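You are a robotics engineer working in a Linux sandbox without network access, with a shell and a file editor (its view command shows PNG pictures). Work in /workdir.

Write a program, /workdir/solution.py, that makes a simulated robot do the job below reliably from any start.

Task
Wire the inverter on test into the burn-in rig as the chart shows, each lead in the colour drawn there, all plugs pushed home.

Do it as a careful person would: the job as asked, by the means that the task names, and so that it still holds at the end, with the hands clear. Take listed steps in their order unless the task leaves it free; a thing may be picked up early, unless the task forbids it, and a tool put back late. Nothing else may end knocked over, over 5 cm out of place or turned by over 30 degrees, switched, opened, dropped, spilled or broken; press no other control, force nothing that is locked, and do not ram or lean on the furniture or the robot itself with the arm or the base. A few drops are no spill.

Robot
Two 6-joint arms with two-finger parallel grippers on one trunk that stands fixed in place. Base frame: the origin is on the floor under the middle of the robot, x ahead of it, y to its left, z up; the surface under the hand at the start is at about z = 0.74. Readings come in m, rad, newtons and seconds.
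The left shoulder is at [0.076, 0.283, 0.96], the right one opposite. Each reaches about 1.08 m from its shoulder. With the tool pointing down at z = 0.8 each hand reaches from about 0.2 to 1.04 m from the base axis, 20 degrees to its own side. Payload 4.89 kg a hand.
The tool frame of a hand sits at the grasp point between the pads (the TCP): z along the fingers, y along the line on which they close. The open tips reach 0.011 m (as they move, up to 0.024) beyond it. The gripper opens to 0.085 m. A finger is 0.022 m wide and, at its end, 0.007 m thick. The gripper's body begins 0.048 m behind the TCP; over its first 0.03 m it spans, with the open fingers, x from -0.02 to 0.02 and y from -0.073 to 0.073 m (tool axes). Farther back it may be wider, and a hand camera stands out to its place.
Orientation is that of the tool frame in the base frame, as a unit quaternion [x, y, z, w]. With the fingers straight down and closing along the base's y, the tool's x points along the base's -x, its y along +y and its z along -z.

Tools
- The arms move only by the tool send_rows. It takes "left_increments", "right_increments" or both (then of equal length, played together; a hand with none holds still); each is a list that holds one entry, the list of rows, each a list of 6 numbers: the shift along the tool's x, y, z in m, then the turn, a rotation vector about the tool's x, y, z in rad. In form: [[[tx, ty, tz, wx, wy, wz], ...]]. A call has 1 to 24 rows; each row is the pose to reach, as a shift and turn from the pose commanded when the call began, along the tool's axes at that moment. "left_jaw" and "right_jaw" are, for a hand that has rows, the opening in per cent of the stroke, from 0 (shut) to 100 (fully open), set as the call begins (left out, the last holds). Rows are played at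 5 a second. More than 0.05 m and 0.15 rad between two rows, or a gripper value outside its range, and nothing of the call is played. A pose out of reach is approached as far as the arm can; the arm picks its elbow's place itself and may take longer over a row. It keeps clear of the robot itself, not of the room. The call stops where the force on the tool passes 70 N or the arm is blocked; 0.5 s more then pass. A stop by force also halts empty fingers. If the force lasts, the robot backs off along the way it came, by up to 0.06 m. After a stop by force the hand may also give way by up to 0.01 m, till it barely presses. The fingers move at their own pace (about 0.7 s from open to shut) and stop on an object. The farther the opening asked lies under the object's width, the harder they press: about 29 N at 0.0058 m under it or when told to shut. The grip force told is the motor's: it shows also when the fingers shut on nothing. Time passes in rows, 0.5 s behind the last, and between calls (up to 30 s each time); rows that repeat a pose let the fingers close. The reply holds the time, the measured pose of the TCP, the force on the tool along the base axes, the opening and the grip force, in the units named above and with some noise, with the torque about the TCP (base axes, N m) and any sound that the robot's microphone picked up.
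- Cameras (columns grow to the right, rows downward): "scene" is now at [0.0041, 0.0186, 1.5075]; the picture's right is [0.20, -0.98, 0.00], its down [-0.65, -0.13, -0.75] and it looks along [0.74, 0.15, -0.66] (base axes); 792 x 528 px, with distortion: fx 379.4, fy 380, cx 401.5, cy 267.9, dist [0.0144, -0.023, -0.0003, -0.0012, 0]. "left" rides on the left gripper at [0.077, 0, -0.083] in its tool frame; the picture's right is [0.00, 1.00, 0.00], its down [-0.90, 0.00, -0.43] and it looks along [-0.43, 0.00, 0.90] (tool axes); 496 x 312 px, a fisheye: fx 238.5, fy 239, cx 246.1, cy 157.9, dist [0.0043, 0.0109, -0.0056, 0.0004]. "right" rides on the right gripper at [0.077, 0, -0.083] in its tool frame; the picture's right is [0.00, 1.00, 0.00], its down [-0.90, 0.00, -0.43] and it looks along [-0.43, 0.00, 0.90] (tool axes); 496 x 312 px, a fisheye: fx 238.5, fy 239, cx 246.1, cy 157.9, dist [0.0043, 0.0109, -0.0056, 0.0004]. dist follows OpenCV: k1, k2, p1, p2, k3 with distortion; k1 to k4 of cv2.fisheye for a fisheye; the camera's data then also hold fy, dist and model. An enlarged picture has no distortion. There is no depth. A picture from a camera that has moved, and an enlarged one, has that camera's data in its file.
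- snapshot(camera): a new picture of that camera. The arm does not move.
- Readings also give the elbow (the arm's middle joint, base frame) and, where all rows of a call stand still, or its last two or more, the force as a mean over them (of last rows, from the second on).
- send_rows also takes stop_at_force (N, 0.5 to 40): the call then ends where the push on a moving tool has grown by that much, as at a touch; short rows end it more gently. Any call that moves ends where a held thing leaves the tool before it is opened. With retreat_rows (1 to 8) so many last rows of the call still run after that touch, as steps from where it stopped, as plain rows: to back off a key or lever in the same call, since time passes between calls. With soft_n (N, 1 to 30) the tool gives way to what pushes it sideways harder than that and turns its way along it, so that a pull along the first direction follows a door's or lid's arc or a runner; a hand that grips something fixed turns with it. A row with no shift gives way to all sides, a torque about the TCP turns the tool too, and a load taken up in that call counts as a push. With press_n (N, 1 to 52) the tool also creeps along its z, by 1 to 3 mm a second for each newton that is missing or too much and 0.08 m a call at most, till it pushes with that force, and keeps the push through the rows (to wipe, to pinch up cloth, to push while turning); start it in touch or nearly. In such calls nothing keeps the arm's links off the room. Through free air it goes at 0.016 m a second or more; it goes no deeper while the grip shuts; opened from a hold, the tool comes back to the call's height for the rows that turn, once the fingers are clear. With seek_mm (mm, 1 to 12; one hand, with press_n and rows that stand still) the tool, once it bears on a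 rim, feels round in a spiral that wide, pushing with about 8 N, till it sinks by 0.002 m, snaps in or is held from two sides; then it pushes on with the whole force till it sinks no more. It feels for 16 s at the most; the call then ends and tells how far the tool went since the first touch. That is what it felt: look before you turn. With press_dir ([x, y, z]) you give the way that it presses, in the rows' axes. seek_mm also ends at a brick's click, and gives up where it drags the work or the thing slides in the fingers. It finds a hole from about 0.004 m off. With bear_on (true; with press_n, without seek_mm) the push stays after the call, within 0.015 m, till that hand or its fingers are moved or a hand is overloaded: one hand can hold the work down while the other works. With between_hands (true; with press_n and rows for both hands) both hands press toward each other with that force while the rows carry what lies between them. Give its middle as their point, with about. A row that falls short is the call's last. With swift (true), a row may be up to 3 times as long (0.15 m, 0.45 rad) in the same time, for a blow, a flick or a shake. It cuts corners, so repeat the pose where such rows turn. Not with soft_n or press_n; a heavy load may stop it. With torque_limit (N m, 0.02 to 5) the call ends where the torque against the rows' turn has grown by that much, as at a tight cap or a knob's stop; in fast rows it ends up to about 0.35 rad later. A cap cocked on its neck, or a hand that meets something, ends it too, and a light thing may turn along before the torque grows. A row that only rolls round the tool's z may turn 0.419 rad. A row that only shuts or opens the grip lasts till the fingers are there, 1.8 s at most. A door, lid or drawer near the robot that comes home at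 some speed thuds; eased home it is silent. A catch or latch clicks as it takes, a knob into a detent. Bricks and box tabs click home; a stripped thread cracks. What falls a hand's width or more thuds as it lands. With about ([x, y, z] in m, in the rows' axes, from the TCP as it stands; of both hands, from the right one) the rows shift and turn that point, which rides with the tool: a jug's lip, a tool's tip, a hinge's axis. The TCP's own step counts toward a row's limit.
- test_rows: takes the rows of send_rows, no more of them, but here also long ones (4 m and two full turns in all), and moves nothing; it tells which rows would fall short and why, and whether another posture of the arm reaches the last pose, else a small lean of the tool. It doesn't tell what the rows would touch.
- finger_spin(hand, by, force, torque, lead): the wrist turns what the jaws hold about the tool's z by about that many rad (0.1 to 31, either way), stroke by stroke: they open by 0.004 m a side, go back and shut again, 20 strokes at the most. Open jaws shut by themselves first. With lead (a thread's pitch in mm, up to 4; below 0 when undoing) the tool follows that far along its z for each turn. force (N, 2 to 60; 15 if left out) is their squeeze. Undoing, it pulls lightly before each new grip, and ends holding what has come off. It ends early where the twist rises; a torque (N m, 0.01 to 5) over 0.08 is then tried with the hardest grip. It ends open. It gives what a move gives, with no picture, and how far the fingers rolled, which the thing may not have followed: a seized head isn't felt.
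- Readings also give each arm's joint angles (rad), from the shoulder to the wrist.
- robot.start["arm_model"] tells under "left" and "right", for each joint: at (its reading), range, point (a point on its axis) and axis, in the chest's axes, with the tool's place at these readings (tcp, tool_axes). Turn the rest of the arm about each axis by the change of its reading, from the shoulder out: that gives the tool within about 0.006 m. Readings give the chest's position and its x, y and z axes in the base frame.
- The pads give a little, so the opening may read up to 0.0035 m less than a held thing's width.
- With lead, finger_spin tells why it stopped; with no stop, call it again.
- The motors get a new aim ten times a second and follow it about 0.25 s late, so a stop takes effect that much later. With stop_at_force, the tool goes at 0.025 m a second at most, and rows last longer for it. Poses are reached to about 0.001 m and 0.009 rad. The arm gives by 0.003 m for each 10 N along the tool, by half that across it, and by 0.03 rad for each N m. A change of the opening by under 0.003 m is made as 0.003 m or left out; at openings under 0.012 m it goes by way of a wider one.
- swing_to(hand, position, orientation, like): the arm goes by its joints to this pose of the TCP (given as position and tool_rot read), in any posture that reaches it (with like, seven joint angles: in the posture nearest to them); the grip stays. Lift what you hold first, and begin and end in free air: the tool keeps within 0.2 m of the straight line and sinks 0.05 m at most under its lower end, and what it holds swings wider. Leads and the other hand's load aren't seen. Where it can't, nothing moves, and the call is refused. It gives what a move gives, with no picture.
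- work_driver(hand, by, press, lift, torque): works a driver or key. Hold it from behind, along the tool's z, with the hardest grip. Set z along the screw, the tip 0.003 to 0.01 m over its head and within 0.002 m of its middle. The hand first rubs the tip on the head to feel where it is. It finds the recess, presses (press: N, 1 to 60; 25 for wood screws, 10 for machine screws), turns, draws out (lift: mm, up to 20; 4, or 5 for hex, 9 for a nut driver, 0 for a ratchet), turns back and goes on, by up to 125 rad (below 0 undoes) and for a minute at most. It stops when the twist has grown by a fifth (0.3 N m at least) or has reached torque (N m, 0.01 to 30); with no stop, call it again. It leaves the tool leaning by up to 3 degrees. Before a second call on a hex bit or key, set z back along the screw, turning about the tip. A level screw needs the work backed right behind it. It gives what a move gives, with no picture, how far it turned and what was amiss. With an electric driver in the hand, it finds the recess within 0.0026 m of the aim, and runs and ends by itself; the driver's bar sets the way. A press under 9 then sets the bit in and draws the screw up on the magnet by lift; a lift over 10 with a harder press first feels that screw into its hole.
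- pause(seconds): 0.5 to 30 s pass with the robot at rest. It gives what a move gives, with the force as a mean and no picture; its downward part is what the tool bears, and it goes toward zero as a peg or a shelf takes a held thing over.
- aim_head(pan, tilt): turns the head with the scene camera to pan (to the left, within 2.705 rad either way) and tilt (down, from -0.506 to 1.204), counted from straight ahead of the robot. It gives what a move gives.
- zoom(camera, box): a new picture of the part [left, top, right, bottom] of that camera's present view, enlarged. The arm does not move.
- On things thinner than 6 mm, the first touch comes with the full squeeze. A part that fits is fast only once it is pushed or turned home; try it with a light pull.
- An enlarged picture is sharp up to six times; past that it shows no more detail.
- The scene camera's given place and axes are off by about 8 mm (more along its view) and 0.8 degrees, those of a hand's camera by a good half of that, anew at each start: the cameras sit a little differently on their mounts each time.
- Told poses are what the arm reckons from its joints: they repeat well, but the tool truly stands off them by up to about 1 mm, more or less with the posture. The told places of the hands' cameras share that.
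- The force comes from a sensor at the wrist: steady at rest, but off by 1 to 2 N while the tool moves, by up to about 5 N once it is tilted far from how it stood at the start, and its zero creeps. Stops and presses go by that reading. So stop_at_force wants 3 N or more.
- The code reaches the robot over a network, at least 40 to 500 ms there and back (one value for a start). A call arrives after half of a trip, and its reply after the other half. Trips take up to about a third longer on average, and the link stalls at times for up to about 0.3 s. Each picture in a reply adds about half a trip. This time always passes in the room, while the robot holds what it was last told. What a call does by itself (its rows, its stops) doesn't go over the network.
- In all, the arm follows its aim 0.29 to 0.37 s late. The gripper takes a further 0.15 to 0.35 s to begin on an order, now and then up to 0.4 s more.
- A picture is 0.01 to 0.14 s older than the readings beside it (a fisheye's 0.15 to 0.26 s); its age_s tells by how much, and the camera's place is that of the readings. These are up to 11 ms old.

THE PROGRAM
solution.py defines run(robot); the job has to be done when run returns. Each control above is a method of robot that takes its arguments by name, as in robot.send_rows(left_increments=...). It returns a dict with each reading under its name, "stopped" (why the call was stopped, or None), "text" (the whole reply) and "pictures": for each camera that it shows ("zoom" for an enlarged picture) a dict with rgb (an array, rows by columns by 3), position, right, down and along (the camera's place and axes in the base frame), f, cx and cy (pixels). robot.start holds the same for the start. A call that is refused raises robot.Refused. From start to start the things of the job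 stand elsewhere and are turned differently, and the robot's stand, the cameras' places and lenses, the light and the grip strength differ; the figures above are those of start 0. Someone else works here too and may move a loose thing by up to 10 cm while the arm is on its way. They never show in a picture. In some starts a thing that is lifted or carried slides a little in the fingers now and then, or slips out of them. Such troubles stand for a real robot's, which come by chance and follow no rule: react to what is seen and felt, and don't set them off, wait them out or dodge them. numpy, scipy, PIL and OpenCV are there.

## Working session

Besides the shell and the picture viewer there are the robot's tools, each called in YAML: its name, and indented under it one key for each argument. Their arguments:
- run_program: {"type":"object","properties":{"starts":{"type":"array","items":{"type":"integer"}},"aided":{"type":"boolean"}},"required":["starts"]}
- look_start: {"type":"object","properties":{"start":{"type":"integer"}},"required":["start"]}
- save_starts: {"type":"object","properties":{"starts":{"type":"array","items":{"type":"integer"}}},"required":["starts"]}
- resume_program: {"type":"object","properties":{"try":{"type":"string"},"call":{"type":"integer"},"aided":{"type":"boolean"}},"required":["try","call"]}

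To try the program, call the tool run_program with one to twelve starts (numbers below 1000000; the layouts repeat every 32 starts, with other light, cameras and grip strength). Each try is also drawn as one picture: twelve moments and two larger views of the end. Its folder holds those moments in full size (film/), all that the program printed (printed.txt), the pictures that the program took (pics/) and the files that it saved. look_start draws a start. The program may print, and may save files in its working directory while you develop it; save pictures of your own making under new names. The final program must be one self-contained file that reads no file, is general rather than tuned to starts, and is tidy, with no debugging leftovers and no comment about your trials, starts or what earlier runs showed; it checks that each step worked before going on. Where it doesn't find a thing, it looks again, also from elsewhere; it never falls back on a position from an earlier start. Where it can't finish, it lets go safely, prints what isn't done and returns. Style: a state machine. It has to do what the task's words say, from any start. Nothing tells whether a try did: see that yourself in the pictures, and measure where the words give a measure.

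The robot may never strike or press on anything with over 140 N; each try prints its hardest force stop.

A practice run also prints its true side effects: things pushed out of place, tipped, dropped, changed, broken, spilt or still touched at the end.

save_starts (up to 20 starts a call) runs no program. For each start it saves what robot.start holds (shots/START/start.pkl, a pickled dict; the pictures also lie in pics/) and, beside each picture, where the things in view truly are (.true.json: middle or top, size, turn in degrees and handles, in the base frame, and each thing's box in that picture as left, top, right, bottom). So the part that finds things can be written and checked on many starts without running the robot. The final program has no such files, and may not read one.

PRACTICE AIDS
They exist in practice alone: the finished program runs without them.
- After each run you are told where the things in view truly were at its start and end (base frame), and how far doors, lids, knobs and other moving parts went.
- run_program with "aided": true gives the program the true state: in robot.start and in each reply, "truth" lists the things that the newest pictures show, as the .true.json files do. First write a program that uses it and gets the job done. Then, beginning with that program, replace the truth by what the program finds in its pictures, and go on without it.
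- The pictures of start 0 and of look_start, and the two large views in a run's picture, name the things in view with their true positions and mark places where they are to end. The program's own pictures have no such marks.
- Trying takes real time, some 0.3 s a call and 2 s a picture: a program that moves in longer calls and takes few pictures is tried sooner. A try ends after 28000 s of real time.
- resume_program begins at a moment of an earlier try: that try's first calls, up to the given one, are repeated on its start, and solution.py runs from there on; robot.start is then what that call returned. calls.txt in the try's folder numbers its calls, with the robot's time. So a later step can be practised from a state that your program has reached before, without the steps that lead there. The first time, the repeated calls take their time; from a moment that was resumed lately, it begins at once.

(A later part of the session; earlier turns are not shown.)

View /workdir/v/a.png

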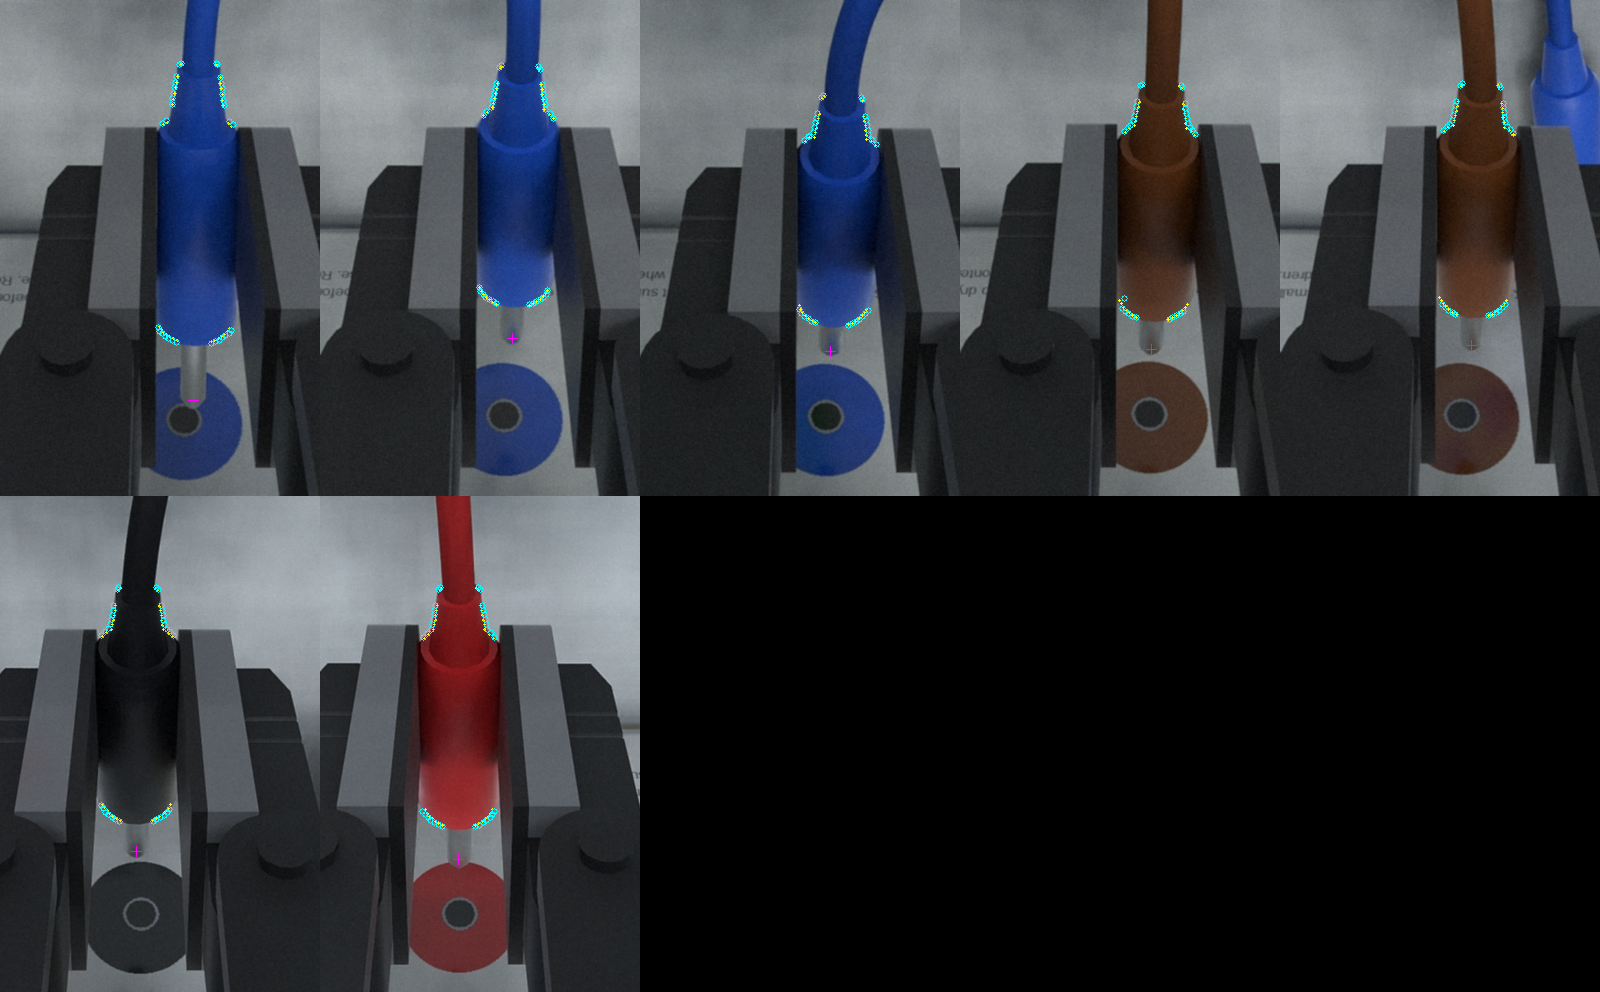

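run_program:
  starts: [4,5,6,7]

```text
start 4: the program ran to its end; ended at 733 s after 376 calls; force stops 0; side effects: none; picture: runs/016_start4/film.png
truly, at the start (base frame, m): red test lead middle [0.619, 0.316, 0.743]; red banana plug middle [0.733, 0.327, 0.746], turned -101.0 degrees; red banana plug middle [0.721, 0.264, 0.746], turned -101.0 degrees; black test lead middle [0.547, 0.102, 0.744]; black banana plug middle [0.651, 0.148, 0.746], turned -86.0 degrees; black banana plug middle [0.661, 0.086, 0.746], turned -82.0 degrees; red test lead middle [0.587, 0.023, 0.744]; red banana plug middle [0.706, 0.04, 0.746], turned -94.0 degrees; red banana plug middle [0.686, -0.02, 0.746], turned -94.0 degrees; brown test lead middle [0.511, -0.162, 0.745]; brown banana plug middle [0.624, -0.122, 0.746], turned -86.0 degrees; brown banana plug middle [0.617, -0.187, 0.746], turned -84.0 degrees; blue test lead middle [0.643, -0.102, 0.743]; blue banana plug middle [0.756, -0.122, 0.746], turned -116.0 degrees; blue banana plug middle [0.728, -0.179, 0.746], turned -116.0 degrees; green test lead middle [0.557, -0.249, 0.744]
truly, at the end (base frame, m): red test lead middle [0.666, 0.204, 0.761]; red banana plug middle [0.771, 0.274, 0.782], turned -90.0 degrees; red banana plug middle [0.771, 0.133, 0.782], turned -90.0 degrees; black test lead middle [0.699, 0.12, 0.769]; black banana plug middle [0.771, 0.224, 0.782], turned -90.0 degrees; black banana plug middle [0.771, 0.011, 0.782], turned -90.0 degrees; red test lead middle [0.686, 0.047, 0.771]; red banana plug middle [0.771, 0.085, 0.782], turned 91.0 degrees; red banana plug middle [0.771, -0.035, 0.782], turned 90.0 degrees; brown test lead middle [0.669, -0.186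, 0.761]; brown banana plug middle [0.771, -0.101, 0.782], turned -90.0 degrees; brown banana plug middle [0.771, -0.271, 0.782], turned -90.0 degrees; blue test lead middle [0.69, -0.258, 0.815]; blue banana plug middle [0.771, -0.147, 0.782], turned -90.0 degrees; blue banana plug middle [0.771, -0.321, 0.782], turned -90.0 degrees; green test lead middle [0.67, -0.281, 0.759]
335 652.4 load L: no room to grip the plug, drawing it clear
376 731.4 All six leads are in.
gaps [0.2, 0.2, 0.3, -0.3, 0.3, 0.4, 0.1, 0.5, 0.4, 0.5, -0.0, 0.3] real 1520

start 5: the program ran to its end; ended at 822 s after 408 calls; force stops 0; side effects: none; picture: runs/016_start5/film.png
truly, at the start (base frame, m): red test lead middle [0.662, 0.377, 0.745]; red banana plug middle [0.767, 0.425, 0.746], turned -82.0 degrees; red banana plug middle [0.774, 0.363, 0.746], turned -82.0 degrees; black test lead middle [0.674, 0.321, 0.743]; black banana plug middle [0.787, 0.303, 0.746], turned -115.0 degrees; black banana plug middle [0.76, 0.245, 0.746], turned -115.0 degrees; red test lead middle [0.715, 0.175, 0.743]; red banana plug middle [0.827, 0.151, 0.746], turned -118.0 degrees; red banana plug middle [0.797, 0.095, 0.746], turned -118.0 degrees; brown test lead middle [0.623, -0.065, 0.742]; brown banana plug middle [0.723, -0.008, 0.746], turned -76.0 degrees; brown banana plug middle [0.738, -0.07, 0.746], turned -76.0 degrees; blue test lead middle [0.709, -0.045, 0.745]; blue banana plug middle [0.805, 0.013, 0.746], turned -73.0 degrees; blue banana plug middle [0.824, -0.048, 0.746], turned -73.0 degrees; green test lead middle [0.712, -0.265, 0.743]
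truly, at the end (base frame, m): red test lead middle [0.766, 0.302, 0.761]; red banana plug middle [0.871, 0.374, 0.782], turned -90.0 degrees; red banana plug middle [0.871, 0.233, 0.782], turned -90.0 degrees; black test lead middle [0.774, 0.218, 0.764]; black banana plug middle [0.871, 0.324, 0.782], turned -90.0 degrees; black banana plug middle [0.871, 0.111, 0.782], turned -90.0 degrees; red test lead middle [0.765, 0.126, 0.761]; red banana plug middle [0.871, 0.185, 0.782], turned -90.0 degrees; red banana plug middle [0.871, 0.065, 0.782], turned -90.0 degrees; brown test lead middle [0.768, -0.085, 0.763]; brown banana plug middle [0.871, -0.001, 0.782], turned -90.0 degrees; brown banana plug middle [0.871, -0.171, 0.782], turned -90.0 degrees; blue test lead middle [0.769, -0.131, 0.762]; blue banana plug middle [0.871, -0.047, 0.782], turned -90.0 degrees; blue banana plug middle [0.871, -0.221, 0.782], turned -90.0 degrees; green test lead middle [0.769, -0.182, 0.76]
51 93.9 load EARTH: the plug slipped out of the fingers
327 656.5 inverter L: no room to grip the plug, drawing it clear
369 741.6 load L: no room to grip the plug, drawing it clear
408 819.9 All six leads are in.
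gaps [0.4, -0.1, -0.0, 0.4, 0.2, 0.5, 0.5, 0.3, 0.4, 0.5, 0.0, 0.1] real 1415

start 6: the program ran to its end; ended at 760 s after 419 calls; force stops 0; side effects: none; picture: runs/016_start6/film.png
truly, at the start (base frame, m): red test lead middle [0.644, 0.324, 0.744]; red banana plug middle [0.764, 0.358, 0.746], turned -84.0 degrees; red banana plug middle [0.744, 0.282, 0.746], turned -97.0 degrees; black test lead middle [0.639, 0.248, 0.743]; black banana plug middle [0.751, 0.255, 0.746], turned -100.0 degrees; black banana plug middle [0.743, 0.195, 0.746], turned -104.0 degrees; red test lead middle [0.604, 0.051, 0.743]; red banana plug middle [0.714, 0.083, 0.746], turned -90.0 degrees; red banana plug middle [0.714, 0.019, 0.746], turned -90.0 degrees; brown test lead middle [0.594, -0.098, 0.743]; brown banana plug middle [0.703, -0.056, 0.746], turned -79.0 degrees; brown banana plug middle [0.704, -0.118, 0.746], turned -86.0 degrees; blue test lead middle [0.689, -0.058, 0.743]; blue banana plug middle [0.804, -0.069, 0.746], turned -112.0 degrees; blue banana plug middle [0.78, -0.129, 0.746], turned -112.0 degrees; green test lead middle [0.588, -0.276, 0.743]
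truly, at the end (base frame, m): red test lead middle [0.716, 0.251, 0.761]; red banana plug middle [0.821, 0.324, 0.782], turned -90.0 degrees; red banana plug middle [0.821, 0.183, 0.782], turned -90.0 degrees; black test lead middle [0.724, 0.17, 0.764]; black banana plug middle [0.821, 0.274, 0.782], turned -90.0 degrees; black banana plug middle [0.821, 0.061, 0.782], turned -90.0 degrees; red test lead middle [0.714, 0.074, 0.761]; red banana plug middle [0.821, 0.135, 0.782], turned -90.0 degrees; red banana plug middle [0.821, 0.015, 0.782], turned -90.0 degrees; brown test lead middle [0.719, -0.136, 0.761]; brown banana plug middle [0.821, -0.051, 0.782], turned -90.0 degrees; brown banana plug middle [0.821, -0.221, 0.782], turned -90.0 degrees; blue test lead middle [0.732, -0.175, 0.774]; blue banana plug middle [0.821, -0.271, 0.782], turned -90.0 degrees; blue banana plug middle [0.821, -0.097, 0.782], turned 89.0 degrees; green test lead middle [0.717, -0.226, 0.775]
45 70.0 inverter N: no room to grip the plug, drawing it clear
188 342.2 ammeter IN: no room to grip the plug, drawing it clear
256 469.1 inverter L: no room to grip the plug, drawing it clear
349 637.7 inverter N: the plug is not quite home
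419 758.5 All six leads are in.
gaps [0.5, 0.3, 0.4, 1.2, 0.4, 0.6, 0.3, 1.6, 0.7, 0.2, 0.5, 0.5] real 1431

start 7: the program ran to its end; ended at 583 s after 354 calls; force stops 0; side effects: none; picture: runs/016_start7/film.png
truly, at the start (base frame, m): red test lead middle [0.588, 0.343, 0.744]; red banana plug middle [0.702, 0.367, 0.746], turned -93.0 degrees; red banana plug middle [0.694, 0.305, 0.746], turned -98.0 degrees; black test lead middle [0.617, 0.276, 0.743]; black banana plug middle [0.73, 0.258, 0.746], turned -116.0 degrees; black banana plug middle [0.703, 0.2, 0.746], turned -115.0 degrees; red test lead middle [0.599, 0.053, 0.743]; red banana plug middle [0.71, 0.081, 0.746], turned -92.0 degrees; red banana plug middle [0.708, 0.017, 0.746], turned -92.0 degrees; brown test lead middle [0.562, -0.184, 0.743]; brown banana plug middle [0.675, -0.167, 0.746], turned -97.0 degrees; brown banana plug middle [0.666, -0.23, 0.746], turned -97.0 degrees; blue test lead middle [0.573, -0.07, 0.743]; blue banana plug middle [0.68, -0.027, 0.746], turned -84.0 degrees; blue banana plug middle [0.686, -0.091, 0.746], turned -84.0 degrees; green test lead middle [0.613, -0.325, 0.743]
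truly, at the end (base frame, m): red test lead middle [0.666, 0.254, 0.761]; red banana plug middle [0.771, 0.324, 0.782], turned -90.0 degrees; red banana plug middle [0.771, 0.183, 0.782], turned -90.0 degrees; black test lead middle [0.674, 0.168, 0.763]; black banana plug middle [0.771, 0.274, 0.782], turned -90.0 degrees; black banana plug middle [0.771, 0.061, 0.782], turned -90.0 degrees; red test lead middle [0.664, 0.074, 0.761]; red banana plug middle [0.771, 0.135, 0.782], turned -90.0 degrees; red banana plug middle [0.771, 0.015, 0.782], turned -90.0 degrees; brown test lead middle [0.671, -0.148, 0.76]; brown banana plug middle [0.771, -0.051, 0.782], turned -90.0 degrees; brown banana plug middle [0.771, -0.221, 0.782], turned -90.0 degrees; blue test lead middle [0.67, -0.173, 0.762]; blue banana plug middle [0.771, -0.097, 0.782], turned -90.0 degrees; blue banana plug middle [0.771, -0.271, 0.782], turned -90.0 degrees; green test lead middle [0.672, -0.243, 0.758]
354 581.8 All six leads are in.
gaps [0.1, 0.1, -0.0, 0.0, -0.0, 0.2, 0.1, 0.5, 0.4, 0.4, 0.0, 0.5] real 1126
```

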